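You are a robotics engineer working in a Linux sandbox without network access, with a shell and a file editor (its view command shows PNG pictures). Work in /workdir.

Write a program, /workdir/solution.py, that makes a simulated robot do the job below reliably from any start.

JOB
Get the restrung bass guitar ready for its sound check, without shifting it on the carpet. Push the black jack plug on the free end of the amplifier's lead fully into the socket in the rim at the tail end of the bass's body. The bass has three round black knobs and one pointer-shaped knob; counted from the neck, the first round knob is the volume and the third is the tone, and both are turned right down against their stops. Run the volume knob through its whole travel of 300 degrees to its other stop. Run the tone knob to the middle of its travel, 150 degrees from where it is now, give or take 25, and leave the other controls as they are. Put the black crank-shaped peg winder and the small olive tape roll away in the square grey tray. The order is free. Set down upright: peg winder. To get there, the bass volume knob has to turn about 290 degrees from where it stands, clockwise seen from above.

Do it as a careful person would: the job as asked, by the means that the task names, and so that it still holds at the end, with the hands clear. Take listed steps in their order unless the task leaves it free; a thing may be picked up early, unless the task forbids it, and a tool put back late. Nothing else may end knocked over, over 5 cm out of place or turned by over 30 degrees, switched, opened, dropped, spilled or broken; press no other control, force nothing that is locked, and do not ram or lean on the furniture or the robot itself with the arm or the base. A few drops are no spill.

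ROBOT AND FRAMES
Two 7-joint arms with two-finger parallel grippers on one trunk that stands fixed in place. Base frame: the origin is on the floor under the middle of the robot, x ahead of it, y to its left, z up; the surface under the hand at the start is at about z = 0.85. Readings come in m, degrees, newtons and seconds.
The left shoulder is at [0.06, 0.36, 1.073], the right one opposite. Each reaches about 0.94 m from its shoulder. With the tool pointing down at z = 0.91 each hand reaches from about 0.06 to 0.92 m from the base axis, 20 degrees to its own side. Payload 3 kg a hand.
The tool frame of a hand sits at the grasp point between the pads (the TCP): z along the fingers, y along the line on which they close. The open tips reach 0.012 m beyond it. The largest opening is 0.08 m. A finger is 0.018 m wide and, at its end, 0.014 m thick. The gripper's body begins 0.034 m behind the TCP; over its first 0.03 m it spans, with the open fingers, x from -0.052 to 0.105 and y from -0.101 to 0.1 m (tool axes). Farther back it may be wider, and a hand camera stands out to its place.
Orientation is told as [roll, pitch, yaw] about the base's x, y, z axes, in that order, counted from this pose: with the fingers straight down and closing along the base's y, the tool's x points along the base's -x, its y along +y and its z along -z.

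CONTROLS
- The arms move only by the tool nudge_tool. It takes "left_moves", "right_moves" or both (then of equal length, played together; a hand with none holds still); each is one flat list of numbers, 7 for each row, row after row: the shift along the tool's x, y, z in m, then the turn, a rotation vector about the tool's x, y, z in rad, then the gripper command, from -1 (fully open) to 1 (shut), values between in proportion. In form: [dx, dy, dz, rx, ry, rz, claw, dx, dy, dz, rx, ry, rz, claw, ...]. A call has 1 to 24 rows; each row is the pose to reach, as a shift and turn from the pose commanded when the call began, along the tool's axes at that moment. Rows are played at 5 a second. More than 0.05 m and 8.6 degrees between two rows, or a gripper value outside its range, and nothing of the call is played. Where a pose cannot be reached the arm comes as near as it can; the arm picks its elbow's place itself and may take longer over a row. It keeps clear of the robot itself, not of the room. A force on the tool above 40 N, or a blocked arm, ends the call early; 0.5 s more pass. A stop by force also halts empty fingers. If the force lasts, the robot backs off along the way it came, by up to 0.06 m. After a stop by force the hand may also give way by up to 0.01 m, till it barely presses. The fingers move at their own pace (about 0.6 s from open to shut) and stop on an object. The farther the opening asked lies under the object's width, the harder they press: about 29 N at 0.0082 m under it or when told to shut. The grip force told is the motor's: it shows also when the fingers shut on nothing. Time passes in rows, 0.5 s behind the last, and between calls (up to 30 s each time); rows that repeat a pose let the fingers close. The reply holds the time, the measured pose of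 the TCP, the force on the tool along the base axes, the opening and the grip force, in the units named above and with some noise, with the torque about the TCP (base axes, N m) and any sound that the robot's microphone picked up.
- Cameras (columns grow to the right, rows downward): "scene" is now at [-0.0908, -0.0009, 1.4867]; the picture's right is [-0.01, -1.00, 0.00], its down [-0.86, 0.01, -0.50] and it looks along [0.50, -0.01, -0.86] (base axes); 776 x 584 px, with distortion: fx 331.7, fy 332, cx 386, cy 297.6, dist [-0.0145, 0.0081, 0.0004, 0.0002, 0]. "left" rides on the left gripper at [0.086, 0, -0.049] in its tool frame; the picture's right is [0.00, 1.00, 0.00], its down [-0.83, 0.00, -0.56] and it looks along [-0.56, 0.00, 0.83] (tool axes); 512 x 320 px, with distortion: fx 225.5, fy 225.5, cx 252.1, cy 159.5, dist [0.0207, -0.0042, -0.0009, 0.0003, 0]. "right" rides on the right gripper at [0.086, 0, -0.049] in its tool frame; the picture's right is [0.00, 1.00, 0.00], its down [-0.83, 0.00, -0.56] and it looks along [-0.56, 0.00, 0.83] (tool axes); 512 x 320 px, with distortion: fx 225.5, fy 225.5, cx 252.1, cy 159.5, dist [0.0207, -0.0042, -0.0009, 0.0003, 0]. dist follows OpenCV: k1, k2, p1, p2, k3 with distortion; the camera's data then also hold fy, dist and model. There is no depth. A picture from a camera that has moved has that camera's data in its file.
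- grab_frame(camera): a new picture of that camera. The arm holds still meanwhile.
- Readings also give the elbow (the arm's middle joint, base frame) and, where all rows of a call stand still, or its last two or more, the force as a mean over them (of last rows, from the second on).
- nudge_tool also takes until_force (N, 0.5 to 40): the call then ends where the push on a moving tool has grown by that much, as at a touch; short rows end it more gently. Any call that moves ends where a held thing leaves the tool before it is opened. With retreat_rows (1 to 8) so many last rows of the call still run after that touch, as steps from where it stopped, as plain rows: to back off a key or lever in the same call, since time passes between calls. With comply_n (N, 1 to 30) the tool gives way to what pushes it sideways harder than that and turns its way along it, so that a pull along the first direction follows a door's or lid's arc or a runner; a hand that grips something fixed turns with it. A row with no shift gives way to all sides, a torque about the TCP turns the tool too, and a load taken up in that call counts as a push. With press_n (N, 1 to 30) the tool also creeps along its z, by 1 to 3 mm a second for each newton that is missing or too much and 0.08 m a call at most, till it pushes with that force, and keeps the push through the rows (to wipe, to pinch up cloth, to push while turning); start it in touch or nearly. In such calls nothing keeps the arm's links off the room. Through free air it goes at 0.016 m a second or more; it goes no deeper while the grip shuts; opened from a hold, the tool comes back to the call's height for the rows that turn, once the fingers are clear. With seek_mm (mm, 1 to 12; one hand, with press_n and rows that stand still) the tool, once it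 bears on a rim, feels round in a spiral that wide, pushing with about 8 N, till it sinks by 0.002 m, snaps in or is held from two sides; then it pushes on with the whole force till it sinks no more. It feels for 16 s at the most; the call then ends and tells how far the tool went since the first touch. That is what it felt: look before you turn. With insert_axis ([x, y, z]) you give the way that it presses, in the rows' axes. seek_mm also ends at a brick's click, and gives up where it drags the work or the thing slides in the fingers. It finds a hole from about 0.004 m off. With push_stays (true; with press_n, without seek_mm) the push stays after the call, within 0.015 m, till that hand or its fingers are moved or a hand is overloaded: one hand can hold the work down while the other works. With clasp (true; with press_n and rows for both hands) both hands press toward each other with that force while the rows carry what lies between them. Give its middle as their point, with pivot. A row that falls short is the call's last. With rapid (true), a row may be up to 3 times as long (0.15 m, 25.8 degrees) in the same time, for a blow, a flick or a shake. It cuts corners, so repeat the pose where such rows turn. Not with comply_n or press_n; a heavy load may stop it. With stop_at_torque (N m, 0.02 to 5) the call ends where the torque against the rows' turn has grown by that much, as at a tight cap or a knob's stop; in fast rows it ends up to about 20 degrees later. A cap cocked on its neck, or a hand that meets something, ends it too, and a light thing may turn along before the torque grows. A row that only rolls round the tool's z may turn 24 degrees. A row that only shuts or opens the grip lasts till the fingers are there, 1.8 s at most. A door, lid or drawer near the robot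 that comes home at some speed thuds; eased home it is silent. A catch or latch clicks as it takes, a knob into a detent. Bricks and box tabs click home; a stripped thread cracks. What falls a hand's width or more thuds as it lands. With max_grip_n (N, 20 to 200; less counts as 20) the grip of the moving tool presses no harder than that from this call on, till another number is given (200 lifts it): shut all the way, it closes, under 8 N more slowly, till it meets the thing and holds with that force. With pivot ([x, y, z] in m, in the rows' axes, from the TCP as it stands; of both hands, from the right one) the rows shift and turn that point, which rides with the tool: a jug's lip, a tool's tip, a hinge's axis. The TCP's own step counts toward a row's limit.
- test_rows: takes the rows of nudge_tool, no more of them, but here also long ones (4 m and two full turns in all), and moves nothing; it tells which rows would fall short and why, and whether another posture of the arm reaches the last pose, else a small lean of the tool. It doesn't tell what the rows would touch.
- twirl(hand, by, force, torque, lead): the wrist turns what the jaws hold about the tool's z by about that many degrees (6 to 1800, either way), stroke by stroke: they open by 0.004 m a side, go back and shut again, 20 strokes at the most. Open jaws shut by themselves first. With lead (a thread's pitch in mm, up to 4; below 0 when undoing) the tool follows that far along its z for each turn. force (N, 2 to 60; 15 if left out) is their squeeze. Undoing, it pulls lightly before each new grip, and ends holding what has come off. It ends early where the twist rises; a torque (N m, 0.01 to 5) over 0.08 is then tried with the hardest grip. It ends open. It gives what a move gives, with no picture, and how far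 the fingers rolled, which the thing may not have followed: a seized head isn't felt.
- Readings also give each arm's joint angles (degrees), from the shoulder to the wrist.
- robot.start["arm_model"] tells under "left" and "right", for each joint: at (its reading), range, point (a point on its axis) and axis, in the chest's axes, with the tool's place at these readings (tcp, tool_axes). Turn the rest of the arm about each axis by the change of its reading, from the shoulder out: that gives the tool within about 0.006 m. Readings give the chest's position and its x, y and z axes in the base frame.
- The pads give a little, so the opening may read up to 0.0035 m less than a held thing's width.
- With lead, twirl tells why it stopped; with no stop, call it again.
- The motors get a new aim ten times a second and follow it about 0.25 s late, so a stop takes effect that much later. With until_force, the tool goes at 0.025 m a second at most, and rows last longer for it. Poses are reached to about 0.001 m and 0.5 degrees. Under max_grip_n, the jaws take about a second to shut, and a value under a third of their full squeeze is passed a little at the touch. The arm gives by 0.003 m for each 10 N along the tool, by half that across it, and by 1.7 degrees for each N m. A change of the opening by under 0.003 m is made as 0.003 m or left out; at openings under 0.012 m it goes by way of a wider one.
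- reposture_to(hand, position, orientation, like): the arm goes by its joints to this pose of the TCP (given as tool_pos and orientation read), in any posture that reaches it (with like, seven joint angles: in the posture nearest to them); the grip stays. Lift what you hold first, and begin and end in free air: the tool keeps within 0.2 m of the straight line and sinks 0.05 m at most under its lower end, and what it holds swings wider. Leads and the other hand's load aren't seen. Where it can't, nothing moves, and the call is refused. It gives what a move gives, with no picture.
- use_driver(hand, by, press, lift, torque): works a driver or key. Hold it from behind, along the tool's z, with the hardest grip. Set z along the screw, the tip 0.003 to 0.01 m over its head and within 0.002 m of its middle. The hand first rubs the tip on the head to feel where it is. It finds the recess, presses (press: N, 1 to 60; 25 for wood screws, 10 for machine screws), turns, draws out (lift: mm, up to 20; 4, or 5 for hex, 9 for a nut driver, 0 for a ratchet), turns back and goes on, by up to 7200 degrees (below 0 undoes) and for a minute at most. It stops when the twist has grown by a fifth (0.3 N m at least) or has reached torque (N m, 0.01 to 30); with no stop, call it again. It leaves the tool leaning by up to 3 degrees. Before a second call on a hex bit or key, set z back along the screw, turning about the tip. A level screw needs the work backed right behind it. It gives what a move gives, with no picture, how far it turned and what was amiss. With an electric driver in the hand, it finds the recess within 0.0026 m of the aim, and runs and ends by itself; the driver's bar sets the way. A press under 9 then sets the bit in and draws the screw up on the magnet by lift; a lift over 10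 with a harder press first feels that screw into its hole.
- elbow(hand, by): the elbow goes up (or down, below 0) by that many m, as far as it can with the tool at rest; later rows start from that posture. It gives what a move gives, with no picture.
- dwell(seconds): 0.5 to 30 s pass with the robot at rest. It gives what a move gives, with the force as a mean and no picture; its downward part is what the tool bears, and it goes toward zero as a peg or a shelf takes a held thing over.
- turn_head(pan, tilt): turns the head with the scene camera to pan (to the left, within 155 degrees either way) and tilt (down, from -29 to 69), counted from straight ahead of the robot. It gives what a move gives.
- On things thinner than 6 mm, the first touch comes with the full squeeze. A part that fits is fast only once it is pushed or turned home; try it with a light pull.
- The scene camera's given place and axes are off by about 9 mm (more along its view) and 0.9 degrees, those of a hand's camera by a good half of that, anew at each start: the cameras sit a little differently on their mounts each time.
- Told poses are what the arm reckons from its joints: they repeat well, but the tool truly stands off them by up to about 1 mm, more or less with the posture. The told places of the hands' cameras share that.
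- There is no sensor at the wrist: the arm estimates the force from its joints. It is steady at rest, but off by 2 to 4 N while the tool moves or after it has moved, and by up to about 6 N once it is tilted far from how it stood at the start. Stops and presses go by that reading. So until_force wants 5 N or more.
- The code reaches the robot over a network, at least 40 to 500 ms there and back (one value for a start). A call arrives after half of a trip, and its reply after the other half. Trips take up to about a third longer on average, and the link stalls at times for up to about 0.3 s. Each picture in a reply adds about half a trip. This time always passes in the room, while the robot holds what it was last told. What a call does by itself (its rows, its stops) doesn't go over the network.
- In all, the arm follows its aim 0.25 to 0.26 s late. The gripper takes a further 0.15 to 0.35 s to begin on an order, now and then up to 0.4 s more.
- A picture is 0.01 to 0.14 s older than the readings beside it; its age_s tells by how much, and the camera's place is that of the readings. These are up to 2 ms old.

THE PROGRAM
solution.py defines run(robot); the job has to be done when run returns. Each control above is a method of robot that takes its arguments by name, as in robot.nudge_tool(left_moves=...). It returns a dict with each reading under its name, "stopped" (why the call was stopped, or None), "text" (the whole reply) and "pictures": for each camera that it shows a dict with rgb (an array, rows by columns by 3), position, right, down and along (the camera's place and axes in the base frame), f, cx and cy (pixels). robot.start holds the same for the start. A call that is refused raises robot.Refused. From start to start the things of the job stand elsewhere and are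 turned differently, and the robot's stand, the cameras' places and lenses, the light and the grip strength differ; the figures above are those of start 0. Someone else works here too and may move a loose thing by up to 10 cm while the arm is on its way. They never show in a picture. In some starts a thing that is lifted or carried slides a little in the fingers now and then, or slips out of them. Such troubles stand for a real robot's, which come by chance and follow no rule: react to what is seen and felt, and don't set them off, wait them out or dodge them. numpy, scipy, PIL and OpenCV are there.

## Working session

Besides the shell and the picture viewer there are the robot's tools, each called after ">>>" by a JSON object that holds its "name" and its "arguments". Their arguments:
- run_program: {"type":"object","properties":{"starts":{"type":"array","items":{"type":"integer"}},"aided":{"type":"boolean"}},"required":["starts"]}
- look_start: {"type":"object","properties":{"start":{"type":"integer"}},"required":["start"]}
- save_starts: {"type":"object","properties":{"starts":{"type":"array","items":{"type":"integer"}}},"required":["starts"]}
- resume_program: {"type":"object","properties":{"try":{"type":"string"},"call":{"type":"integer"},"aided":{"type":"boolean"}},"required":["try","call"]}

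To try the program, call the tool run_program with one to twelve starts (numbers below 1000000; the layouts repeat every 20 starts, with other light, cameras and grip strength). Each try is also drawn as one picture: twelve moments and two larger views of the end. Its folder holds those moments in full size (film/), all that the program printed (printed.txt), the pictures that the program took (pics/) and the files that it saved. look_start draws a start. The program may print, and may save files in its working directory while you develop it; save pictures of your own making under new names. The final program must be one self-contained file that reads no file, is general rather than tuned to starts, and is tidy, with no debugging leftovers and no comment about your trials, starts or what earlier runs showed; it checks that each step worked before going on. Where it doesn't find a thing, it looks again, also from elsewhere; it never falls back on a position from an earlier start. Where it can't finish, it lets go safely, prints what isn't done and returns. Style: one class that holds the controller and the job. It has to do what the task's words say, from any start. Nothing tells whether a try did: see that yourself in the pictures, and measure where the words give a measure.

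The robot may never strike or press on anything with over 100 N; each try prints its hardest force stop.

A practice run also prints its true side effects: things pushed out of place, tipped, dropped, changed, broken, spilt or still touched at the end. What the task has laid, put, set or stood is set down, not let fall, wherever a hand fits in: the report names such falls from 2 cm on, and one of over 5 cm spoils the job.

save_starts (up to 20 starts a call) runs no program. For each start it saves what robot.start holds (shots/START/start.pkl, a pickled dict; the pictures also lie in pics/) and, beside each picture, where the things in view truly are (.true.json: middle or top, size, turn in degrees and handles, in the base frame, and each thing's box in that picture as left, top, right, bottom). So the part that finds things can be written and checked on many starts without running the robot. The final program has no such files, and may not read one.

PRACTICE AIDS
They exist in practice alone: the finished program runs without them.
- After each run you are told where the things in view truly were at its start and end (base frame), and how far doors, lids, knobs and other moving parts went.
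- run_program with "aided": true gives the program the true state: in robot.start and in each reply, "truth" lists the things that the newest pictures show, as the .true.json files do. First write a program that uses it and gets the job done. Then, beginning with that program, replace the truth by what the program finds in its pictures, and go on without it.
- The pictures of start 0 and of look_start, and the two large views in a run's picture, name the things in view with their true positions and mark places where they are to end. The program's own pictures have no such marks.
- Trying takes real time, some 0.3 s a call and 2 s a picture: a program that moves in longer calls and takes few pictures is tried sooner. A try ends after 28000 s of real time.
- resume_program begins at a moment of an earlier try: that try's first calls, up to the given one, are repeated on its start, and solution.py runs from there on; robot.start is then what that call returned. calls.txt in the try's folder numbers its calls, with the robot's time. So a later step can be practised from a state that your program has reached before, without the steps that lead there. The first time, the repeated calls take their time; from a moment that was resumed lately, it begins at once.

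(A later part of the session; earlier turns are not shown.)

```bash
cd /workdir/dev; cat src/d_job.py
```

```text
    # Looking about

    def snap(self):
        picture = self.robot.grab_frame(camera="right")["pictures"]["right"]
        return self.add_view(picture, self.state["right_finger_gap"])

    def look_from(self, place, axes):
        self.opening["right"] = OPEN
        self.travel(*self.leant(np.array(place, float), axes))
        return self.snap()

    def look_at(self, place, distance, anew=False):
        """A picture of a place from a safe pose; anew, from another side than the hand is on."""
        now = self.lean_and_yaw(*self.pose())[1]
        poses, efforts = [], []
        for yaw, pitch, back in product(np.arange(0, 360, 20), (0, -15), (0, 0.05)):
            axes, turn = facing(yaw, pitch), abs(wrapped(yaw - now))
            poses.append((place + axes @ [back, 0, -distance], axes))
            efforts.append(turn / 180 - pitch / 20 + 10 * back + 3 * (anew and turn < 60))
        return self.look_from(*poses[np.argmin(self.hazard(poses, OPEN, self.obstacles()) + efforts)])

    def seek(self, name, views, middle, reach):
        """Find a thing within reach of a place in the views and note it; true if it is there."""
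        small = name in ("tape", "winder")
        thing = self.find(SHAPES[name], views, (*middle[:2], self.floor(middle) if small else BENCH), reach,
                          self.things.get(name))
        if not self.convincing(thing, reach):
            return False
        if small and not thing.model.leans and thing.place[2] != self.floor(thing.place):
            thing = self.fit(thing.model, views, (*thing.place[:2], self.floor(thing.place), thing.yaw))
        if name == "amplifier" and thing.axes[:, 0] @ thing.place < 0:
            thing = self.posed(AMPLIFIER, (*thing.place, thing.yaw + 180), thing.quality)
        self.things[name] = thing
        return True

    def convincing(self, thing, reach=0):
        """Whether a fit is good enough: in the tray the contrast is low, and a wide area holds look-alikes."""
        shaded = thing.model is not TRAY and self.floor(thing.place) > BENCH
        doubt = int(reach > 0.25) + int(reach > 0.15 and thing.model.leans)
        return thing.quality > GOOD_FIT - 0.12 * shaded + 0.08 * doubt

    def survey(self, names):
        """Look over the bench for these things, from more places for as long as one is missing."""
        self.opening["right"] = OPEN
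        views, missing = [], list(names)
        for stations in (SURVEY, FARTHER_SURVEY):
            new = [self.look_from(place, facing(*angles)) for place, angles in stations]
            views += new
            if self.wood is None:
                self.learn_wood(views)
                self.calibrate(views)
            missing = [name for name in missing if not self.seek(name, views, *REGIONS[name])]
            if not missing:
                break

    def search(self, name):
        """Find a thing anew: from two sides of where it should be, else all over the bench."""
        last = self.things.get(name)
        if last:
            for distance, reach in ((0.14, 0.1), (0.22, 0.17)):
                views = [self.look_at(last.place, distance, anew) for anew in (False, True)]
                if name in ("tape", "winder") and "tray" in self.things and self.room_in_tray(last.place[None]) > -0.03:
                    self.seek("tray", views, self.things["tray"].place, 0.12)
                if self.seek(name, views, last.place, reach):
                    return
            del self.things[name]
        self.survey([name])
        if name not in self.things:
            raise RuntimeError(f"the {name} is not to be seen")

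    def still_there(self, name, view):
        """Update a thing from a new view; false if it has moved, None if a full hand cannot search for it."""
        old = self.things[name]
        new = self.fit(old.model, [view], old.pose)
        if self.convincing(new) and new.quality > old.quality - 0.2 and np.linalg.norm(new.place - old.place) < 0.007:
            self.things[name] = new
            return True
        if not self.seek(name, [view], old.place, 0.14):
            if self.held:
                return None
            self.search(name)
            return False
        new = self.things[name]
        return (new.model is old.model and np.linalg.norm(new.place - old.place) < 0.007
                and abs(wrapped(new.yaw - old.yaw, new.model.symmetry or 1)) < 15)

    # Putting the winder and the tape away

    def room_in_tray(self, points):
        """How far these points are, at the least, inside the tray's walls."""
        tray = self.things["tray"]
        return (TRAY_HALF - TRAY_WALL - abs((points - tray.place) @ tray.axes)[..., :2]).min((-1, -2))

    def floor(self, place):
        """The height of what lies under a place: the bench or the tray's floor."""
        inside = "tray" in self.things and self.room_in_tray(np.array([[*place[:2], BENCH]])) > 0
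        return BENCH + TRAY_FLOOR * inside

    def is_stowed(self, name):
        thing = self.things[name]
        foot = thing.place + thing.axes @ thing.model.parts[0].mean(0)
        return thing.model is SHAPES[name][0] and self.room_in_tray(foot[None]) > 0.003

    def approach(self, grasp, back, lift):
        """The poses that lead to a grasp: high up, then just clear of the thing."""
        place, axes = grasp
        above = place + axes @ [0, 0, -lift]
        hover = above + axes @ [back, 0, 0] * [1, 1, 0]
        return [(np.array([*hover[:2], max(CRUISE, hover[2] + 0.02)]), axes), (above, axes), grasp]

    def grasps(self, name):
        """Ways to take a standing thing, each with its cost, the best first."""
        thing, obstacles = self.things[name], self.obstacles([name])
        opening = (TAPE_WIDTH if name == "tape" else HANDLE_WIDTH) + 0.016
        tips = block((-0.009, 0.009), (-opening / 2 - 0.014, opening / 2 + 0.014), (0.012,))
        rolls = (0, -10, 10) if name == "tape" else (0,)
        options = list(product(thing.yaw + np.arange(0, 360, 15), rolls, (0, 0.07)))
        plans = []
        for pitch in (0, -8, -15, 12, 24):
            paths = []
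            for yaw, roll, back in options:
                axes = facing(yaw, pitch, roll)
                height = 0.003 - (tips @ axes[2]).min() if name == "tape" else HANDLE_GRIP
                paths.append(self.approach((thing.place + height * UP, axes), back, 0.024 if name == "tape" else 0.034))
            poses = [pose for hover, above, grasp in paths
                     for pose in (hover, ((hover[0] + above[0]) / 2, above[1]), above, grasp)]
            costs = self.hazard(poses, opening, obstacles).reshape(-1, 4).max(1)
            offset = (thing.place - paths[0][2][0]) @ facing(thing.yaw, pitch)
            further = self.spots(name, offset, facing(thing.yaw, pitch).T @ thing.axes, pitch, coarse=True)[0].cost
            for (yaw, roll, back), path, cost in zip(options, paths, costs):
                askew = abs(np.cos(np.radians(yaw - thing.yaw))) if name == "winder" else 0
                cost += further + askew + (abs(pitch) + 2 * abs(roll)) / 20 + 5 * back
                plans.append(SimpleNamespace(cost=cost, path=path, pitch=pitch, yaw=yaw, opening=opening))
        return sorted(plans, key=lambda plan: plan.cost)

    def spots(self, name, offset, attitude, pitch, coarse=False):
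        """Poses that set a thing down in the tray, given how it sits in the tool frame, the best first."""
        tray, model = self.things["tray"], TAPE if name == "tape" else WINDER
        other = self.things.get("winder" if name == "tape" else "tape")
        shared = other is not None and self.room_in_tray(other.place[None]) > 0
        points = np.vstack([part[::len(part) // 12 + 1] for part in model.parts]) @ attitude.T + offset
        grid = np.linspace(-0.03, 0.03, 5 if coarse else 11)
        bases = block(grid, grid, (TRAY_FLOOR,)) @ tray.axes.T + tray.place
        poses = [(base - axes @ offset, axes) for yaw in tray.yaw + np.arange(0, 360, 30 if coarse else 15)
                 for axes in [facing(yaw, pitch)] for base in bases]
        outlines = np.array([points @ axes.T + place for place, axes in poses])
        room = self.room_in_tray(outlines)
        if shared:
            apart = outlines[:, :, None, :2] - (np.vstack(other.model.parts)[::3] @ other.axes.T + other.place)[:, :2]
            room = np.minimum(room, np.linalg.norm(apart, axis=3).min((1, 2)) - 0.004)
        fitting = np.flatnonzero(room > min(0.006, room.max() - 0.002))
        poses, room = [poses[k] for k in fitting], room[fitting]
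        opening = (TAPE_WIDTH if name == "tape" else HANDLE_WIDTH) + 0.008
        costs = self.hazard(poses, opening, self.obstacles([name]), 0.014) + 10 * ramp(room, 0.016, 0) ** 2
        now = self.lean_and_yaw(*self.pose())[1]
        for k, (place, axes) in enumerate([] if coarse else poses):
            costs[k] += abs(self.lean_and_yaw(place, axes)[1] - now) / 120
            if not shared:
                costs[k] -= 100 * np.linalg.norm((place + axes @ offset - tray.place)[:2])
        return [SimpleNamespace(cost=costs[k], pose=poses[k]) for k in costs.argsort()[:8]]

    def lower(self, pose):
        """Move to a pose gently; true unless something in the way keeps the tool well short of it."""
        for _ in range(2):
            self.go(pose, step=0.005, until_force=8)
            if not self.state["stopped"] or np.linalg.norm(self.pose()[0] - pose[0]) < 0.002:
                break
        return np.linalg.norm(self.pose()[0] - pose[0]) < 0.0055

    def take(self, name, plan):
        """Follow a plan to a thing, looking on the way, and shut the fingers on it; true if it is held."""
        hover, above, grasp = plan.path
        planned = self.things[name].place
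        if not self.still_there(name, self.look_from(*hover)):
            return False
        self.opening["right"] = plan.opening
        self.go((above[0] + self.things[name].place - planned, above[1]), step=0.02)
        seen = self.things[name]
        new = self.fit(seen.model, [self.snap()], seen.pose)
        if new.quality > GOOD_FIT - 0.2 and np.linalg.norm(new.place - seen.place) < 0.005:
            if self.lower((grasp[0] + seen.place - planned, grasp[1])):
                self.grip(0, max_grip_n=20 if name == "tape" else 200)
                if self.gripping(name):
                    self.held = name
                    return True
                self.grip(plan.opening)
        self.go((above[0] + seen.place - planned, above[1]), (hover[0], hover[1]), step=0.02)
        return False

    def let_go(self):
        """Open the fingers a little and draw them back."""
        self.grip(min(self.state["right_finger_gap"] + 0.009, OPEN))
        self.held = None
        place, axes = self.pose()
        self.go((place + axes @ [0, 0, -0.035], axes), step=0.012)

    def stow(self, name, plan):
        """One try at carrying a standing thing to the tray and setting it down there."""
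        if not self.take(name, plan):
            return
        thing, (place, axes) = self.things[name], self.pose()
        upright = facing(plan.yaw, plan.pitch)
        offset = (thing.place - place) @ upright * [1, 0, 1]
        attitude = upright.T @ thing.axes
        self.rise(place[2] - thing.place[2] + BENCH + CARRY, step=0.012)
        for _ in range(3):
            if not self.gripping(name):
                break
            spots = self.spots(name, offset, attitude, plan.pitch)
            place, axes = next((spot for spot in spots if self.in_reach(spot.pose)), spots[0]).pose
            planned = self.things["tray"].place
            if not self.travel(place + (CARRY - TRAY_FLOOR) * UP, axes) or not self.gripping(name):
                continue
            view = self.snap()
            self.hide(view, (np.vstack(thing.model.parts) @ attitude.T * 1.15 + offset) @ axes.T + self.pose()[0])
            there = self.still_there("tray", view)
            if there is None:
                break
            if there:
                self.go((place + self.things["tray"].place - planned + 0.014 * UP, axes), step=0.008)
                self.go((place + self.things["tray"].place - planned - 0.001 * UP, axes), step=0.003, until_force=7)
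                break
        self.put_down(offset, attitude)

    def put_down(self, offset, attitude):
        """Let go of the load on whatever is under it, and note where it should now be."""
        name, (place, axes) = self.held, self.pose()
        base = place + axes @ offset
        if self.gripping(name) and base[2] > self.floor(base) + 0.012:
            self.go((place + (BENCH - base[2]) * UP, axes), step=0.003, until_force=7)
        self.let_go()
        self.things[name] = self.posed(SHAPES[name][0], (*base[:2], self.floor(base), heading((axes @ attitude)[:, 0])))

    def holds_on_fallen(self):
        """Ways to take the fallen winder; only the first, by the handle, lets the hand stand it up."""
        winder, obstacles = self.things["winder"], self.obstacles(["winder"])
        head, _, handle = (part.mean(0) for part in winder.model.parts)
        along = attitude_of(winder.pose[:5])
        holds = [(handle * [0, 1, 1], along, turn, pitch, HANDLE_WIDTH) for turn, pitch in ((0, -15), (180, 0))]
        holds += [(head + [shift, 0, 0], winder.axes, turn, 0, HEAD_WIDTH)
                  for turn, shift in ((0, 0.004), (180, 0.004), (90, -0.002), (-90, -0.002))]
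        plans = []
        for point, frame, turn, pitch, width in holds:
            axes, opening = frame @ facing(turn, pitch), width + 0.012
            place = placed(point, winder.pose) - 0.008 * axes[:, 2]
            tips = block((-0.009, 0.009), (-opening / 2 - 0.014, opening / 2 + 0.014), (0.012,)) @ axes.T + place
            place += max(self.floor(place) + 0.0015 - tips[:, 2].min(), 0) * UP
            path = self.approach((place, axes), 0, 0.026)
            pinches = (abs((obstacles - place) @ axes) < (0.012, opening / 2, 0.012)).all(1).any()
            cost = (self.hazard(path, opening, obstacles, 0.008).max() + 4 * bool(plans) + 20 * (1 + axes[2, 2])
                    + TOO_RISKY * pinches)
            plans.append(SimpleNamespace(cost=cost, path=path, opening=opening, number=len(plans)))
        return plans

    def stand_up(self, free_places, tried):
        """Take the fallen winder and stand it on a free place, or else lay it there, turned to suit the next try."""
        plan = min(self.holds_on_fallen(), key=lambda plan: plan.cost + 6 * tried.count(plan.number))
        if plan.cost > TOO_RISKY:
            raise RuntimeError("the winder has fallen where the hand cannot take it")
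        tried.append(plan.number)
        if not self.take("winder", plan):
            return
        tried.clear()
        winder, obstacles, (place, axes) = self.things["winder"], self.obstacles(), self.pose()
        points = (placed(np.vstack(winder.model.parts), winder.pose) - place) @ axes
        level = attitude_of(winder.pose[:5]).T @ axes
< truncated lines 267-272 >
...er(place, axes, CARRY)[0][2], step=0.012)
        ways = []
        for base, yaw in product([place, *free_places], range(-90, 181, 15)):
            flat = turned((heading(base - SHOULDER["right"]) + yaw) * UP) @ level
            stops = [over(base, flat, CARRY), over(base, flat @ tip, 0.015), over(base, flat @ tip, -0.002)]
            cost = (self.hazard(self.route(stops, 0.04), plan.opening, obstacles).max() + abs(yaw - 80) / 60
                    + 20 * ramp(np.linalg.norm(obstacles[:, :2] - base[:2], axis=1).min(), 0.075, 0.03))
            ways.append((cost, stops))
        ways = [stops for _, stops in sorted(ways, key=lambda way: way[0])[:12]]
        above, near, end = next((stops for stops in ways if self.in_reach(*stops)), ways[0])
        if self.travel(*above) and self.gripping("winder") and self.go(near, step=0.015):
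            self.go(end, step=0.003, until_force=7)
        self.put_down(points[(points @ self.pose()[1][2]).argmin()], np.eye(3))

    def tidy(self):
        for name in ("tray", "tape", "winder"):
            if name not in self.things:
                self.search(name)
        free_places, tried = [self.things[name].place for name in ("winder", "tape")], []
        for _ in range(14):
            if self.things["winder"].model is not WINDER:
                self.stand_up(free_places, tried)
                self.search("winder")
                continue
            plans = {name: self.grasps(name) for name in ("tape", "winder") if not self.is_stowed(name)}
            if not plans:
                return
            name = min(plans, key=lambda key: plans[key][0].cost + 3.5 * (key == "winder"))
            plan = next((p for p in plans[name][:10] if p.cost < TOO_RISKY and self.in_reach(*p.path)), None)
            if plan is None:
                raise RuntimeError(f"the hand cannot get at the {name}")
            self.stow(name, plan)
            self.search(name)
        if not (self.is_stowed("winder") and self.is_stowed("tape")):
            raise RuntimeError("the winder and the tape are not both in the tray")

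    # The knobs

    def read_knobs(self):
        """Look at the knobs from two sides: note where the bass is, and return each knob's place and index line."""
        for _ in range(3):
            if "bass" not in self.things:
                self.search("bass")
            bass = self.things["bass"]
            above = bass.place + bass.axes @ [-0.004, 0.042, 0.12]
            views = [self.look_from(above, facing(bass.yaw + yaw)) for yaw in (-25, 155)]
            rough = self.fit(KNOBS, views, bass.pose)
            caps = {name: self.fit(CAP, views, (*rough.place + rough.axes @ cap, 0), (0, 1, 2))
                    for name, cap in CAPS.items()}
            if min(cap.quality for cap in caps.values()) > GOOD_FIT:
                break
            self.search("bass")
        else:
            raise RuntimeError("the knobs are not to be seen")
        yaw = heading(caps["volume"].place - caps["tone"].place) - heading(CAPS["volume"])
        self.things["bass"] = self.posed(KNOBS, (*caps["tone"].place[:2], BENCH, yaw), rough.quality)
        for cap in caps.values():
            cap.line = self.index_line(cap, views)
        return caps

    def index_line(self, cap, views):
        """The direction of the bright line that runs out from a knob's cap, in the bass's frame."""
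        angles, radii = np.meshgrid(np.radians(np.arange(0, 360, 2)), np.linspace(0.009, 0.012, 4))
        ring = np.stack([radii * np.cos(angles), radii * np.sin(angles), np.full_like(radii, -0.0005)], -1)
        profile = 0
        for view in views:
            middle = self.fit(CAP, [view], (*cap.place, 0)).place
            blue = self.sample(view, view.rgb[..., 2].astype(np.float32), middle + ring @ self.bass_top().T)
            ridge = blue - np.maximum(np.roll(blue, 8, 1), np.roll(blue, -8, 1))
            profile += np.sort(ridge, 0)[:3].mean(0) / blue.max()
        return 2 * int(profile.argmax())

    def bass_top(self):
        """The axes of the bass's top, which slopes up towards the neck."""
        slope = np.degrees(np.arctan2(CAPS["volume"][2] - CAPS["tone"][2], CAPS["volume"][1]))
        return self.things["bass"].axes @ turned([slope, 0, 0])

    def roll(self, angle, pace, **options):
        """Turn the tool about its own axis, clockwise seen from above; return how far it got."""
        before = self.pose()[1]
        rolls = np.radians(np.linspace(0, angle, int(abs(angle) / pace + 0.99) + 1)[1:])
        if self.nudge([(0, 0, 0, 0, 0, roll) for roll in rolls], **options):
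            return angle
        return heading((before.T @ self.pose()[1])[:, 0])

    def turn_knob(self, cap, yaws, angle, to_stop):
        """Turn a knob clockwise by an angle, in strokes between two yaws of the hand.

        The last degrees before a stop go slowly, and a stop that is felt too early is tried again.
        """
        top = self.bass_top()
        seat = cap.place + 0.001 * top[:, 2]
        quick = max(angle - 18, 0) if to_stop else angle
        axes = top @ facing(yaws[0] if quick >= 0 else yaws[1])
        self.travel(seat + 0.03 * top[:, 2], axes)
        self.grip(KNOB_WIDTH + 0.009)
        if not self.lower((seat, axes)):
            raise RuntimeError("the fingers do not get round the knob")
        strokes, rolled = int(np.ceil(abs(quick) / (yaws[0] - yaws[1]))), 0
        for number in range(strokes + 3 * to_stop):
            if abs(rolled) > 0.5:
                self.roll(-rolled, 15)
            self.grip(0, max_grip_n=20)
            on_knob = self.gripping("knob")
            if on_knob and number < strokes:
                rolled = self.roll(quick / strokes, 7.5)
            elif on_knob:
                rolled = self.roll(min(angle, 24) + 9, 1.5, stop_at_torque=0.25)
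            angle -= rolled
            self.grip(KNOB_WIDTH + 0.009)
            if not on_knob or (number >= strokes and angle < 0):
                break
        self.go((seat + 0.03 * top[:, 2], self.pose()[1]), step=0.015)

    def set_knobs(self):
        """Turn the two knobs until their index lines show the travel asked for."""
        caps = self.read_knobs()
        zero = {name: cap.line for name, cap in caps.items()}
        tone, volume, at_stop = 0, 0, False
        for _ in range(5):
            if abs(tone - TONE_TURN) > 8:
                self.turn_knob(caps["tone"], (116, 41), TONE_TURN - tone, False)
            if not at_stop:
                self.turn_knob(caps["volume"], (140, 69), VOLUME_TURN - volume, True)
            caps, before = self.read_knobs(), volume
            tone, volume = ((zero[name] - caps[name].line + 30) % 360 - 30 for name in ("tone", "volume"))
            at_stop = volume >= VOLUME_TURN - 3 or VOLUME_TURN - 9 < volume <= before
            if abs(tone - TONE_TURN) <= 8 and at_stop:
                return
        raise RuntimeError(f"the volume is turned by {volume} degrees and the tone by {tone}")

    # The plug

    def park_left(self):
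        self.rise(BENCH + 0.16, "left")
        self.go((np.array([0.42, 0.3, 1.28]), facing(0)), hand="left")

    def hold_bass(self):
        """Press on the bare top of the body with the left hand, against the plug's push; true if it bears there."""
        bass = self.things["bass"]
        spot, axes = bass.place + bass.axes @ BARE_TOP + 0.012 * UP, facing(bass.yaw - 80)
        self.opening["left"] = 0
        if not self.go((spot + 0.1 * UP, axes), (spot + 0.015 * UP, axes), hand="left"):
            return False
        for _ in range(3):
            self.go((spot - 0.008 * UP, axes), hand="left", step=0.003, until_force=6)
            if self.pose("left")[0][2] < spot[2] + 0.004:
                break
        self.nudge(np.zeros((6, 6)), "left", press_n=20, comply_n=3, push_stays=True)
        return self.state["left_contact_force"][2] > 10

    def look_at_socket(self, first, second):
        """Where the socket should be, and two pictures of it, each given by a turn, a pitch and a height."""
        bass = self.things["bass"]
        socket, yaw = bass.place + bass.axes @ SOCKET_PLACE, bass.yaw + SOCKET_YAW
        poses = [(socket + turned((yaw + turn) * UP) @ [-0.035, 0, height], facing(yaw + turn, pitch))
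                 for turn, pitch, height in (first, second)]
        view = self.look_from(*poses[0])
        self.go(self.leant(*poses[1]))
        return socket, yaw, [view, self.snap()]

    def find_socket(self):
        """The socket's mouth, and axes whose x runs into it."""
        for offsets in ([(20, -5, 0.06), (-20, -12, 0.045)], [(0, -10, 0.07), (35, -10, 0.05)]):
            socket, yaw, views = self.look_at_socket(*offsets)
            ring = self.fit(SOCKET, views, (*socket, yaw), (0, 1))
            if ring.quality > GOOD_FIT:
                return ring.place, ring.axes @ turned([0, -SOCKET_RISE, 0])
            self.read_knobs()
        raise RuntimeError("the socket is not to be seen")

    def inspect_plug(self):
        """Look at the loose plug from opposite sides, which also sharpens the camera's calibration."""
        if "plug" not in self.things:
            self.search("plug")
        plug = self.things["plug"]
        yaw = wrapped(plug.yaw + 90 - 120, 180) + 120
        views = [self.look_from(plug.place + 0.11 * UP, facing(yaw - turn)) for turn in (0, 180)]
        self.calibrate(views)
        if not self.seek("plug", views, plug.place, 0.12):
            self.search("plug")

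    def take_plug(self):
        """Take the plug by its barrel; return the place of its tip in the tool frame, or None."""
        plug = self.things["plug"]
        grasp = plug.place + plug.axes @ [-0.0122, 0, 0.0137], facing(plug.yaw)
        plan = SimpleNamespace(path=self.approach(grasp, 0, 0.02), opening=0.028)
        if not self.take("plug", plan):
            return None
        plug, place = self.things["plug"], self.pose()[0]
        return np.array([-((plug.place - place) @ plug.axes)[0] - PIN_LENGTH, 0, place[2] - BENCH - BARREL_RADIUS])

    def way_in(self, tip, mouth, socket_axes):
        """The tool's poses with the plug's tip clear of the bass, just before the mouth, and in up to the catch."""
        way, axes = socket_axes[:, 0], socket_axes @ FINGERS_DOWN
        tips = [mouth - 0.03 * way + 0.008 * UP, mouth - 0.012 * way, mouth + (PIN_LENGTH - 0.006) * way]
        return [self.leant(place - axes @ tip, axes, way, place) for place in tips]

    def insert(self, clear, before, inside):
        """Carry the plug to the socket and slide its pin in; true if the pin has entered."""
        def entered():
            return np.linalg.norm(self.pose()[0] - inside[0]) < 0.0125
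        place, axes = self.pose()
        self.go((place + 0.02 * UP, axes), clear, before, step=0.02)
        if self.gripping("plug"):
            self.go(inside, step=0.004, until_force=8)
        if self.gripping("plug") and not entered():
            self.press_plug(10, 3, seek_mm=7)
        return self.gripping("plug") and entered()

    def push_home(self):
        """Push the plug past its catch while the left hand holds the bass; true if it snaps in or stands a pull."""
        home = False
        if self.hold_bass():
            self.press_plug(24, 14)
            home = "heard: snap" in self.state["text"]
            self.press_plug(2, 6)
            if not home and not self.nudge([(0.001 * k, 0, 0, 0, 0, 0) for k in range(1, 9)], until_force=6):
                home = self.press_plug(2, 8)
        self.park_left()
        return home

    def press_plug(self, force, rows, **options):
        return self.nudge(np.zeros((rows, 6)), press_n=force, insert_axis=[-1, 0, 0], **options)

    def lay_plug_down(self, rest, tip, way_in):
        """Take the plug back the way it came and lay it where it lay at first, if it is still held."""
        if self.gripping("plug"):
            place, axes = self.pose()
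            spot, level = rest.place + rest.axes @ [tip[0] + PIN_LENGTH, 0, BARREL_RADIUS + tip[2]], facing(rest.yaw)
            at_socket = np.linalg.norm(place - way_in[2][0]) < 0.035
            back = way_in[1::-1] if at_socket else [(place + 0.02 * UP, axes)]
            self.go(*back, (spot + 0.018 * UP, level), step=0.015)
            place, axes = self.pose()
            self.go((np.array([*place[:2], spot[2] - 0.001]), axes), step=0.003, until_force=7)
        place, axes = self.pose()
        self.let_go()
        self.things["plug"] = self.posed(PLUG, (*place[:2], BENCH, heading(-axes[:, 0])))

    def plug_is_home(self, mouth, socket_axes):
        """Whether the barrel stands out of the socket; the lead would draw a loose plug out."""
        barrel = mouth + np.linspace(-0.022, -0.01, 12)[None, :, None] * socket_axes[:, 0]
        views = self.look_at_socket((-50, 0, 0.06), (40, 0, 0.06))[2]
        return min(self.sample(view, self.evidence(view, "foreign"), barrel).mean() for view in views) > 0.6

    def plug_in(self):
        rest = None
        for _ in range(8):
            self.inspect_plug()
            rest = rest or self.things["plug"]
            at_rest = np.linalg.norm(self.things["plug"].place - rest.place) < 0.02
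            mouth, socket_axes = self.find_socket()
            tip = self.take_plug()
            if tip is None:
                continue
            way_in = self.way_in(tip, mouth, socket_axes)
            if (at_rest or tip[2] < 0.0095) and self.insert(*way_in) and self.push_home():
                self.let_go()
                if self.plug_is_home(mouth, socket_axes):
                    return
                self.things["plug"] = self.posed(PLUG, (*mouth[:2] - 0.05 * socket_axes[:2, 0], BENCH, rest.yaw))
            else:
                self.lay_plug_down(rest, tip, way_in)
        raise RuntimeError("the plug is not home in the socket")

    # The job

    def clear_hands(self):
        """Set down whatever is still held, and take both hands away from the bench."""
        if self.held:
            place, axes = self.pose()
            self.go((np.array([*place[:2], BENCH + 0.013]), axes), step=0.003, until_force=7)
            self.let_go()
        self.rise(CRUISE)
        place, axes = self.pose()
        self.go(self.leant(np.array([*place[:2], BENCH + 0.25]), axes))
        self.park_left()

    def run(self):
        steps = (("looking over the bench", lambda: self.survey(SHAPES)),
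                 ("putting the winder and the tape away", self.tidy), ("setting the knobs", self.set_knobs),
                 ("plugging the lead in", self.plug_in), ("taking the hands clear", self.clear_hands))
        self.park_left()
        for what, step in steps:
            try:
                step()
            except Exception as trouble:
                print(f"Not done: {what}: {trouble}")
                with suppress(self.robot.Refused):
                    self.clear_hands()


def run(robot):
    SoundCheck(robot).run()
```

```bash
cd /workdir/dev; cat src/c_see.py; sed -n 262,276p src/d_job.py; cat src/z_debug.py; cat lt.sh lg.sh build.sh
```

```text
    # Pictures

    def add_view(self, picture, gap):
        """Keep a picture of the hand camera, with a mask of what the fingers leave free."""
        left, _, right = np.linalg.svd(np.transpose([picture["right"], picture["down"], picture["along"]]))
        view = SimpleNamespace(
            rgb=np.asarray(picture["rgb"], np.uint8), place=np.array(picture["position"], float), axes=left @ right,
            lens=np.array([[picture["f"], 0, picture["cx"]], [0, picture.get("fy", picture["f"]), picture["cy"]],
                           [0, 0, 1]], float),
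            dist=np.array(picture.get("dist", [0] * 5), float), maps={}, grain=None)
        view.free = np.zeros(view.rgb.shape[:2], np.uint8)
        view.free[2:-2, 2:-2] = 1
        tool = view.axes @ np.array([[0, 1, 0], [-0.829, 0, -0.559], [-0.559, 0, 0.829]])
        for side in (-1, 1):
            finger = np.vstack([block((-0.011, 0.011), (gap / 2 - 0.005, gap / 2 + 0.018), (0.014,)),
                                block((-0.022, 0.014), (gap / 2 - 0.005, gap / 2 + 0.027), (-0.04,))])
            self.hide(view, view.place + (finger * [1, side, 1] - [0.086, 0, -0.049]) @ tool.T)
        return view

    def hide(self, view, points):
        cv2.fillConvexPoly(view.free, cv2.convexHull(self.project(view, points).astype(np.int32)), 0)

    def camera(self, view):
        """The camera's place and axes, corrected for how it sits on its mount."""
        return view.place + view.axes @ self.mount[:3], view.axes @ turned(self.mount[3:])

    def project(self, view, points):
        place, axes = self.camera(view)
        local = (points - place) @ axes
        x, y = (np.clip(local[..., k] / np.maximum(local[..., 2], 1e-3), -3, 3) for k in (0, 1))
        k1, k2, p1, p2, k3 = view.dist
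        r2 = np.minimum(x * x + y * y, 3)
        radial = 1 + r2 * (k1 + r2 * (k2 + r2 * k3))
        bent = np.stack([x * radial + 2 * p1 * x * y + p2 * (r2 + 2 * x * x),
                         y * radial + 2 * p2 * x * y + p1 * (r2 + 2 * y * y)], -1)
        return (bent * view.lens.diagonal()[:2] + view.lens[:2, 2]).astype(np.float32)

    def on_bench(self, view, rays):
        """Where rays, given in the camera's axes, meet the bench."""
        place, axes = self.camera(view)
        rays = rays @ axes.T
        return place + rays * ((BENCH - place[2]) / rays[:, 2:])

    def sample(self, view, image, points, outside=0):
        """The image's values at a two-dimensional array of points."""
        return cv2.remap(image, self.project(view, points), None, cv2.INTER_LINEAR, borderValue=outside)

    def grain(self, view):
        """Marks on the bench in a view: their places, descriptors and rays."""
        if view.grain is None:
            step = max(0.0005, (view.place[2] - BENCH) * 0.0031)
            corner = self.on_bench(view, np.array([[0, -0.1, 1.0]]))[0] - [260 * step, 260 * step, 0]
            grid = corner + np.moveaxis(np.mgrid[:520, :520, :1], 0, -1)[:, :, 0] * step
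            grey = cv2.GaussianBlur(view.rgb.mean(2).astype(np.float32), (0, 0), 0.7)
            grey = np.log(self.sample(view, grey, grid) + 10)
            grey = np.clip((grey - cv2.GaussianBlur(grey, (0, 0), 12)) * 400 + 128, 0, 255).astype(np.uint8)
            free = cv2.erode(self.sample(view, view.free, grid), np.ones((15, 15), np.uint8))
            marks, codes = cv2.SIFT_create(1500, contrastThreshold=0.01).detectAndCompute(grey, free)
            places = corner + np.array([(m.pt[1] - 0.25, m.pt[0] - 0.25, 0) for m in marks]).reshape(-1, 3) * step
            place, axes = self.camera(view)
            view.grain = places, codes, (places - place) @ axes
        return view.grain

    def calibrate(self, views):
        """Correct the camera's mount, so that the views agree about the marks on the bench."""
        for view in views:
            places, codes, rays = self.grain(view)
            for other in self.calibrated:
                other_places, other_codes, other_rays = other.grain
                if min(len(places), len(other_places)) < 10:
                    continue
                pairs = np.array([(a.queryIdx, a.trainIdx) for a, b in cv2.BFMatcher().knnMatch(codes, other_codes, 2)
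                                  if a.distance < 0.85 * b.distance], int).reshape(-1, 2)
                pairs = pairs[np.linalg.norm(places[pairs[:, 0]] - other_places[pairs[:, 1]], axis=1) < 0.025]
                if len(pairs) > 6:
                    pairs = pairs[::len(pairs) // 80 + 1]
                    self.matches.append((view, rays[pairs[:, 0]], other, other_rays[pairs[:, 1]]))
            self.calibrated.append(view)
        spread = np.repeat([0.005, 0.5], 3)

        def misfit(scaled):
            self.mount = scaled * spread
            return np.concatenate([0.3 * scaled] + [1000 * (self.on_bench(a, p) - self.on_bench(b, q))[:, :2].ravel()
                                                    for a, p, b, q in self.matches])
        for scale in (3, 1, 0.5):
            misfit(least_squares(misfit, self.mount / spread, loss="cauchy", f_scale=scale, xtol=1e-4).x)

    def learn_wood(self, views):
        """Take the bench's colour as the measure for all other colours."""
        pixels = np.concatenate([view.rgb[view.free > 0][::7] for view in views]).astype(np.float32)
        self.wood = np.median(pixels[pixels[:, 0] >= np.median(pixels[:, 0])], axis=0)

    def evidence(self, view, look):
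        """How far each pixel has a look, from 0 to 1."""
        if not view.maps:
            image = cv2.GaussianBlur(view.rgb.astype(np.float32), (0, 0), 0.6) / self.wood + 0.03
            span = int(0.02 * view.lens[0, 0] / max(view.place[2] - BENCH, 0.08)) * 2 + 1
            view.maps = self.looks(image, view.free, span)
        return view.maps[look]

    @staticmethod
    def looks(image, free, span):
        """A map for each look, from colours given as parts of the bench's; span is half a tray's width in pixels."""
        def blur(values, size):
            return cv2.GaussianBlur(values, (0, 0), size)

        def morph(values, operation, size):
            return cv2.morphologyEx(values, operation, np.ones((size, size)))
        red, green, blue = np.moveaxis(np.log(blur(image, 0.7)), 2, 0)
        light, hue, cool, leafy = (red + green + blue) / 3, blue - red, 2 * (blue - green), green - (red + blue) / 2
        shade = image[..., 2] / morph(image[..., 2], cv2.MORPH_CLOSE, 61)
        shine = image[..., 0] / morph(image[..., 0], cv2.MORPH_OPEN, 21)
        hollow = image[..., 0] / morph(image[..., 0], cv2.MORPH_CLOSE, 41)

        carpet = ramp(cool, 0.9, 1.15)
        grey = ramp(cool, 0.25, 0.5) * (1 - carpet)
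        black = ramp(shade * (1 + 0.5 * ramp(cool, 0.35, 0.55)), 0.65, 0.35) * (1 - carpet)
        olive = ramp(leafy, 0.05, 0.11) * ramp(leafy, 0.45, 0.35) * ramp(green - red, -0.08, -0.01)
        dim = ramp(light, -0.7, -1.1) * (1 - carpet)
        metal = np.maximum(ramp(shine, 1.7, 2.6) * ramp(blur(carpet, 8), 0.3, 0.5), grey * ramp(light, -1.1, -0.7))

        # Glossy black plastic is dark or glints on the wood; in the tray only its hue tells it from the shade.
        glint = morph(grey, cv2.MORPH_TOPHAT, 25) * morph(black, cv2.MORPH_DILATE, 7)
        on_wood = np.maximum(ramp(shade, 0.7, 0.4) * (1 - carpet), glint)
        plain = morph(ramp(grey, 0.8, 0.95) * free, cv2.MORPH_OPEN, 15)
        solid = morph(plain, cv2.MORPH_CLOSE, span)
        in_tray = solid * morph(morph(solid, cv2.MORPH_OPEN, span), cv2.MORPH_DILATE, span)
        tray_hue = blur(morph(blur(hue, 3), cv2.MORPH_DILATE, 15) * plain, 20) / (blur(plain, 20) + 1e-6)
        off_hue = ramp(tray_hue - blur(hue, 0.7), 0.035, 0.075) * ramp(shade, 1, 0.85) * (1 - olive)
        return {"black": black, "glossy": in_tray * off_hue + (1 - in_tray) * on_wood, "olive": olive,
                "roll": np.maximum(olive, black), "metal": metal, "grey": grey * ramp(light, -1.9, -1.5),
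                "grille": ramp(light, -0.55, -0.85) * ramp(cool, 0.3, 0.1), "dim": dim,
                "foreign": np.maximum.reduce([dim, grey, metal]), "fitting": np.maximum(black, grey),
                "cap": ramp(shade, 0.3, 0.7) * ramp(cool, 0.1, 0.3),
                "ring": np.maximum(ramp(cool, 0.2, 0.8), ramp(hollow, 0.6, 0.3))}

    # Finding things

    def probes(self, parts, cell):
        """Points well inside a shape, and points just around it."""
        corners = np.vstack(parts)
        pad = 4 * cell * (np.ptp(corners, axis=0) > 2 * cell)
        low, high = corners.min(0) - [*pad[:2], -cell / 2], corners.max(0) + pad
        points = block(*map(np.arange, low, high, (cell / 2, cell / 2, 2 * cell)))
        points = points[np.random.default_rng(0).permutation(len(points))[:20000]]
        hulls = [ConvexHull(part).equations for part in parts]
        depth = np.min([(points @ hull[:, :3].T + hull[:, 3]).max(1) for hull in hulls], axis=0)
        return points[depth < -0.3 * cell][:50], points[(depth > 1.5 * cell) & (depth < 3 * cell)][:70]

    def candidates(self, model, views, middle, reach):
        """Rough poses within reach of a place at which the views show the shape best."""
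        cell = model.cell
        margin = int(np.linalg.norm(np.vstack(model.parts)[:, :2], axis=1).max() / cell) + 8
        size = 2 * int(reach / cell) + 1
        corner = np.array([*middle[:2], 0]) - np.array([1, 1, 0]) * (size // 2 + margin) * cell
        grid = corner + np.moveaxis(np.mgrid[:size + 2 * margin, :size + 2 * margin, :1], 0, -1)[:, :, 0] * cell
        yaws = np.arange(0, model.symmetry or 1, min(15, 300 / margin))
        score = np.zeros((len(yaws), size, size), np.float32)
        for look, parts in model.looks.items():
            maps = [np.where(view.free, self.evidence(view, look), np.nan).astype(np.float32) for view in views]
            layers = {}
            for points, sign in zip(self.probes(parts, cell), (1, -1)):
                for point in points:
                    if point[2] not in layers:
                        level = grid + (middle[2] + point[2]) * UP
                        seen = [self.sample(view, image, level, np.nan) for view, image in zip(views, maps)]
                        count = np.isfinite(seen).sum(0)
                        blend = (np.fmin.reduce(seen) + np.nansum(seen, 0) / np.maximum(count, 1)) / 2
                        layers[point[2]] = np.where(count, blend, 0.3).astype(np.float32)
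                    offsets = (point[0] + 1j * point[1]) * np.exp(1j * np.radians(yaws)) / cell
                    for plane, offset in zip(score, offsets):
                        i, j = margin + round(offset.real), margin + round(offset.imag)
                        plane += sign / len(points) * layers[point[2]][i:i + size, j:j + size]
        poses = []
        for _ in range(4):
            k, i, j = np.unravel_index(score.argmax(), score.shape)
            poses.append(np.array([*grid[i + margin, j + margin, :2], middle[2], yaws[k]]))
            alike = abs(wrapped(yaws - yaws[k], model.symmetry or 360)) < 50
            score[alike, max(i - 8, 0):i + 9, max(j - 8, 0):j + 9] = -9
        return poses

    def outline(self, view, parts, pose, patch):
        """The mask of a posed shape in an enlarged patch of a view."""
        mask = np.zeros(patch.weight.shape, np.uint8)
        pixels = (self.project(view, placed(np.vstack(parts), pose)) - patch.corner + 0.5) * patch.zoom - 0.5
        for part in np.split((pixels * 16).astype(np.int32), np.cumsum([len(part) for part in parts[:-1]], dtype=int)):
            cv2.fillConvexPoly(mask, cv2.convexHull(part), 1, shift=4)
        return mask

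    def patch(self, view, look, parts, pose):
        """The part of a view around a posed shape, enlarged and weighted towards the look's edges."""
        pixels = self.project(view, placed(np.vstack(parts), pose))
        low = np.maximum(pixels.min(0) - 18, 0).astype(int)
        high = np.minimum(pixels.max(0) + 18, view.free.shape[::-1]).astype(int)
        if (high - low).min() < 20:
            return None
        zoom = int(np.clip(330 // (high - low).max(), 1, 6))

        def cut(image):
            return cv2.resize(image[low[1]:high[1], low[0]:high[0]].astype(np.float32), None, fx=zoom, fy=zoom)
        value, free = cut(self.evidence(view, look)), cut(view.free)
        local = cv2.GaussianBlur(value * free, (0, 0), 3 * zoom) / (cv2.GaussianBlur(free, (0, 0), 3 * zoom) + 1e-3)
        return SimpleNamespace(corner=low, zoom=zoom, cut=cut, value=value, free=free > 0.5,
                               weight=(value - 0.6 * local - 0.2) * free / zoom ** 2)

    def fit(self, model, views, pose, free=(0, 1, 3), rounds=2):
        """Change the free parts of a shape's pose until its outline lies on the pictures, and rate the result."""
        pose = start = np.pad(np.array(pose, float), (0, 6 - len(pose)))
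        patches = [(view, parts, self.patch(view, look, parts, pose))
                   for look, parts in model.looks.items() for view in views]
        patches = [entry for entry in patches if entry[2] is not None]
        corners = np.vstack(model.parts)
        centre = corners.mean(0)

        def cover(trial):
            return sum(float(np.vdot(self.outline(view, parts, trial, patch), patch.weight))
                       for view, parts, patch in patches)

        def stepped(axis, step):
            if axis < 3:
                return pose + np.eye(6)[axis] * step
            trial = pose + np.eye(6)[axis] * np.degrees(step / max(abs(corners - centre)[:, :2].max(), 0.015))
            trial[:3] += placed(centre, pose) - placed(centre, trial)
            return trial
        best, step = cover(pose), model.cell
        moves = list(product([axis for axis in free if axis < 3 or model.symmetry], (-1, 1)))
        for _ in range(60):
            score, trial = max(((cover(t), t) for t in (stepped(axis, sign * step) for axis, sign in moves)),
                               key=lambda entry: entry[0])
            if score > best:
                best, pose = score, trial
            elif step > 0.0002:
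                step /= 2
            else:
                break
        if rounds > 1 and abs(placed(corners, pose) - placed(corners, start)).max() > 0.003:
            return self.fit(model, views, pose, free, rounds - 1)
        return self.posed(model, pose, self.rate(model, patches, pose), best)

    @staticmethod
    def posed(model, pose, quality=0.0, cover=0.0):
        """A thing of some shape at a pose, with how well pictures have shown it there."""
        return SimpleNamespace(model=model, pose=np.array(pose), place=np.array(pose[:3]), yaw=wrapped(pose[3]),
                               axes=attitude_of(pose), quality=quality, cover=cover)

    def rate(self, model, patches, pose):
        """How much more the inside of the outline has the thing's look than its surroundings."""
        contrasts, tints = [], []
        for view, parts, patch in patches:
            mask = self.outline(view, parts, pose, patch)
            distance = cv2.distanceTransform(1 - mask, cv2.DIST_L2, 3) / patch.zoom
            inside, around = (mask > 0) & patch.free, (distance > 1.5) & (distance < 6) & patch.free
            pixels = self.project(view, placed(np.vstack(parts), pose))
            shown = ((pixels > 0) & (pixels < view.free.shape[::-1])).all(1).mean() * inside.sum() / (mask.sum() + 1)
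            if shown > 0.3 and around.any():
                contrasts.append(patch.value[inside].mean() - patch.value[around].mean())
                if parts is model.parts:
                    tints.append(patch.cut(self.evidence(view, model.tint))[inside].mean() if model.tint else 1)
        return float(np.mean(contrasts) * ramp(np.mean(tints), 0.08, 0.25)) if tints else 0.0

    def find(self, models, views, middle, reach, last=None):
        """The best fit of any of the shapes within reach of a place, or where the thing was last.

        A shape that may lean on something is free to tilt, given more than one view.
        """
        def worth(thing):
            return self.convincing(thing, reach), max(thing.cover, 0) * np.clip(thing.quality, 0, 0.75) ** 2
        fits = [self.fit(model, views, pose) for model in models
                for pose in self.candidates(model, views, np.asarray(middle, float), reach)]
        if last:
            fits.append(self.fit(last.model, views, last.pose))
        fits.sort(key=worth, reverse=True)
        if len(views) > 1 and (fits[0].model.leans or not self.convincing(fits[0], reach)):
            fits += [self.fit(thing.model, views, thing.pose, range(6), 3) for thing in fits[:4] if thing.model.leans]
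        return max(fits, key=worth)

            return
        tried.clear()
        winder, obstacles, (place, axes) = self.things["winder"], self.obstacles(), self.pose()
        points = (placed(np.vstack(winder.model.parts), winder.pose) - place) @ axes
        level = attitude_of(winder.pose[:5]).T @ axes
        tip = turned([0, 90 * (plan.number == 0), 0])

        def over(base, axes, gap):
            load = points @ axes.T
            return np.array([*base[:2] - load[:, :2].mean(0), BENCH + gap - load[:, 2].min()]), axes
        self.rise(over(place, axes, CARRY)[0][2], step=0.012)
        ways = []
        for base, yaw in product([place, *free_places], range(-90, 181, 15)):
            flat = turned((heading(base - SHOULDER["right"]) + yaw) * UP) @ level
            stops = [over(base, flat, CARRY), over(base, flat @ tip, 0.015), over(base, flat @ tip, -0.002)]


# ---- development logging
import functools, time as _time
_LOGGED="seek still_there take stow search check grasps read_knobs turn_knob find_socket take_plug insert hold_bass stand_up push_home lay_plug_down plug_is_home plug_in_hand".split()
def _f(x):
    if isinstance(x, SimpleNamespace):
        d=vars(x)
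        if 'quality' in d: return 'Thing(%s %.0f q%.2f c%.0f%s%s)'%(np.round(x.place,4).tolist(),x.yaw,x.quality,x.cover,' line %d'%x.line if 'line' in d else '',' LYING%d %s'%([x.model is m for m in FALLEN_WINDERS].index(True),np.round(x.pose[4:])) if x.model.leans else '')
        if 'rgb' in d: return 'view'
        if 'path' in d: return 'Plan(%s)'%{k:np.round(v,3).tolist() for k,v in d.items() if k in('cost','pitch','yaw')}
        if 'pose' in d: return 'Spot(%.2f %s)'%(x.cost,np.round(x.pose[0],3).tolist())
        return 'ns'
    if isinstance(x,np.ndarray): return str(np.round(x,4).tolist()) if x.size<7 else 'arr'
    if isinstance(x,dict): return '{'+', '.join('%s:%s'%(k,_f(v)) for k,v in x.items())+'}'
    if isinstance(x,(list,tuple)): return '['+', '.join(_f(v) for v in x[:3])+']'
    return '%.4g'%x if isinstance(x,float) else str(x)
def _wrap(name):
    fn=getattr(SoundCheck,name)
    @functools.wraps(fn)
    def g(self,*a,**k):
        r=fn(self,*a,**k)
        LOG.write('%7.1f %s(%s) -> %s\n'%(self.state['clock'],name,_f(a[:1]) if name in('take','seek','still_there','stow','search','check','grasps','spots','turn_knob') else '',_f(r[:1] if name in('grasps','spots') else r))); 
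        if name in('seek','still_there','take') and a[0] in self.things: LOG.write('           = %s\n'%_f(self.things[a[0]]))
        LOG.flush(); return r
    setattr(SoundCheck,name,g)
for _n in _LOGGED:
    if hasattr(SoundCheck,_n): _wrap(_n)
class _Spy:
    def __init__(s,r): s.r=r; s.start=r.start; s.Refused=r.Refused; s.n=0
    def __getattr__(s,n):
        def f(**k):
            d=getattr(s.r,n)(**k); s.n+=1
            h='left' if 'left_moves' in k else 'right'
            o={a:b for a,b in k.items() if 'moves' not in a}
            extra=[l for l in d['text'].split('\n') if not l.startswith(('clock','left_','right_','chest','head pan','right joints allow','left joints allow'))] if n!='grab_frame' else []
            if n=='nudge_tool': LOG.write('   #%d %s %s %s F%s M%s gap %s %s %s\n'%(s.n,h[0],d[h+'_tool_pos'],d[h+'_orientation'],d[h+'_contact_force'],d[h+'_moment'][2],d[h+'_finger_gap'],o or '',' || '.join(extra)))
            else: LOG.write('   #%d %s %s\n'%(s.n,n,' || '.join(extra)[:150]))
            if 'truth' in d and n=='grab_frame':
                LOG.write('        truth '+'; '.join('%s %s %s %s'%(t['name'].split()[-2],t['centre'],t.get('yaw'),t.get('tilt')) for t in d['truth'] if t['name'] in('peg winder','olive masking tape roll','grey tray','black jack plug') and 'centre' in t)+'\n')
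            LOG.flush(); return d
        return f
def run(robot):
    global LOG
    LOG=open('log.txt','w')
    job=SoundCheck(_Spy(robot)); job.run(); LOG.write('END %s\n'%job.state['clock']); LOG.close()
#!/bin/bash
# lt.sh run : compact log with truth lines where they change
awk '/^ +truth/{ if($0!=last){print; last=$0}; next} /grab_frame|test_rows every/{next} {print}' /workdir/runs/$1/log.txt | sed -e 's/the force on the tool changed by as much as was asked; the commanded.*/FORCE/' -e 's/the torque grew by.*/TORQUE/' -e 's/, /,/g' -e 's/^ *//' | cut -c1-${W:-200}
#!/bin/bash
# lg.sh run [pattern] : compact log
grep -v -E '^\s+(#[0-9]+ (grab_frame|test_rows every)|truth)' /workdir/runs/$1/log.txt | sed -e 's/the force on the tool changed by as much as was asked; the commanded.*/FORCE/' -e 's/the torque grew by.*/TORQUE/' -e 's/, /,/g' | cut -c1-${W:-170}
#!/bin/bash
# build.sh [final | extra python appended to the dev build]
cd /workdir/dev/src
if [ "$1" = final ]; then cat a_head.py b_move.py c_see.py d_job.py > ../../solution.py; else cat a_head.py b_move.py c_see.py d_job.py z_debug.py > ../../solution.py; echo "$1" >> ../../solution.py; fi
python3 -m py_compile ../../solution.py
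```

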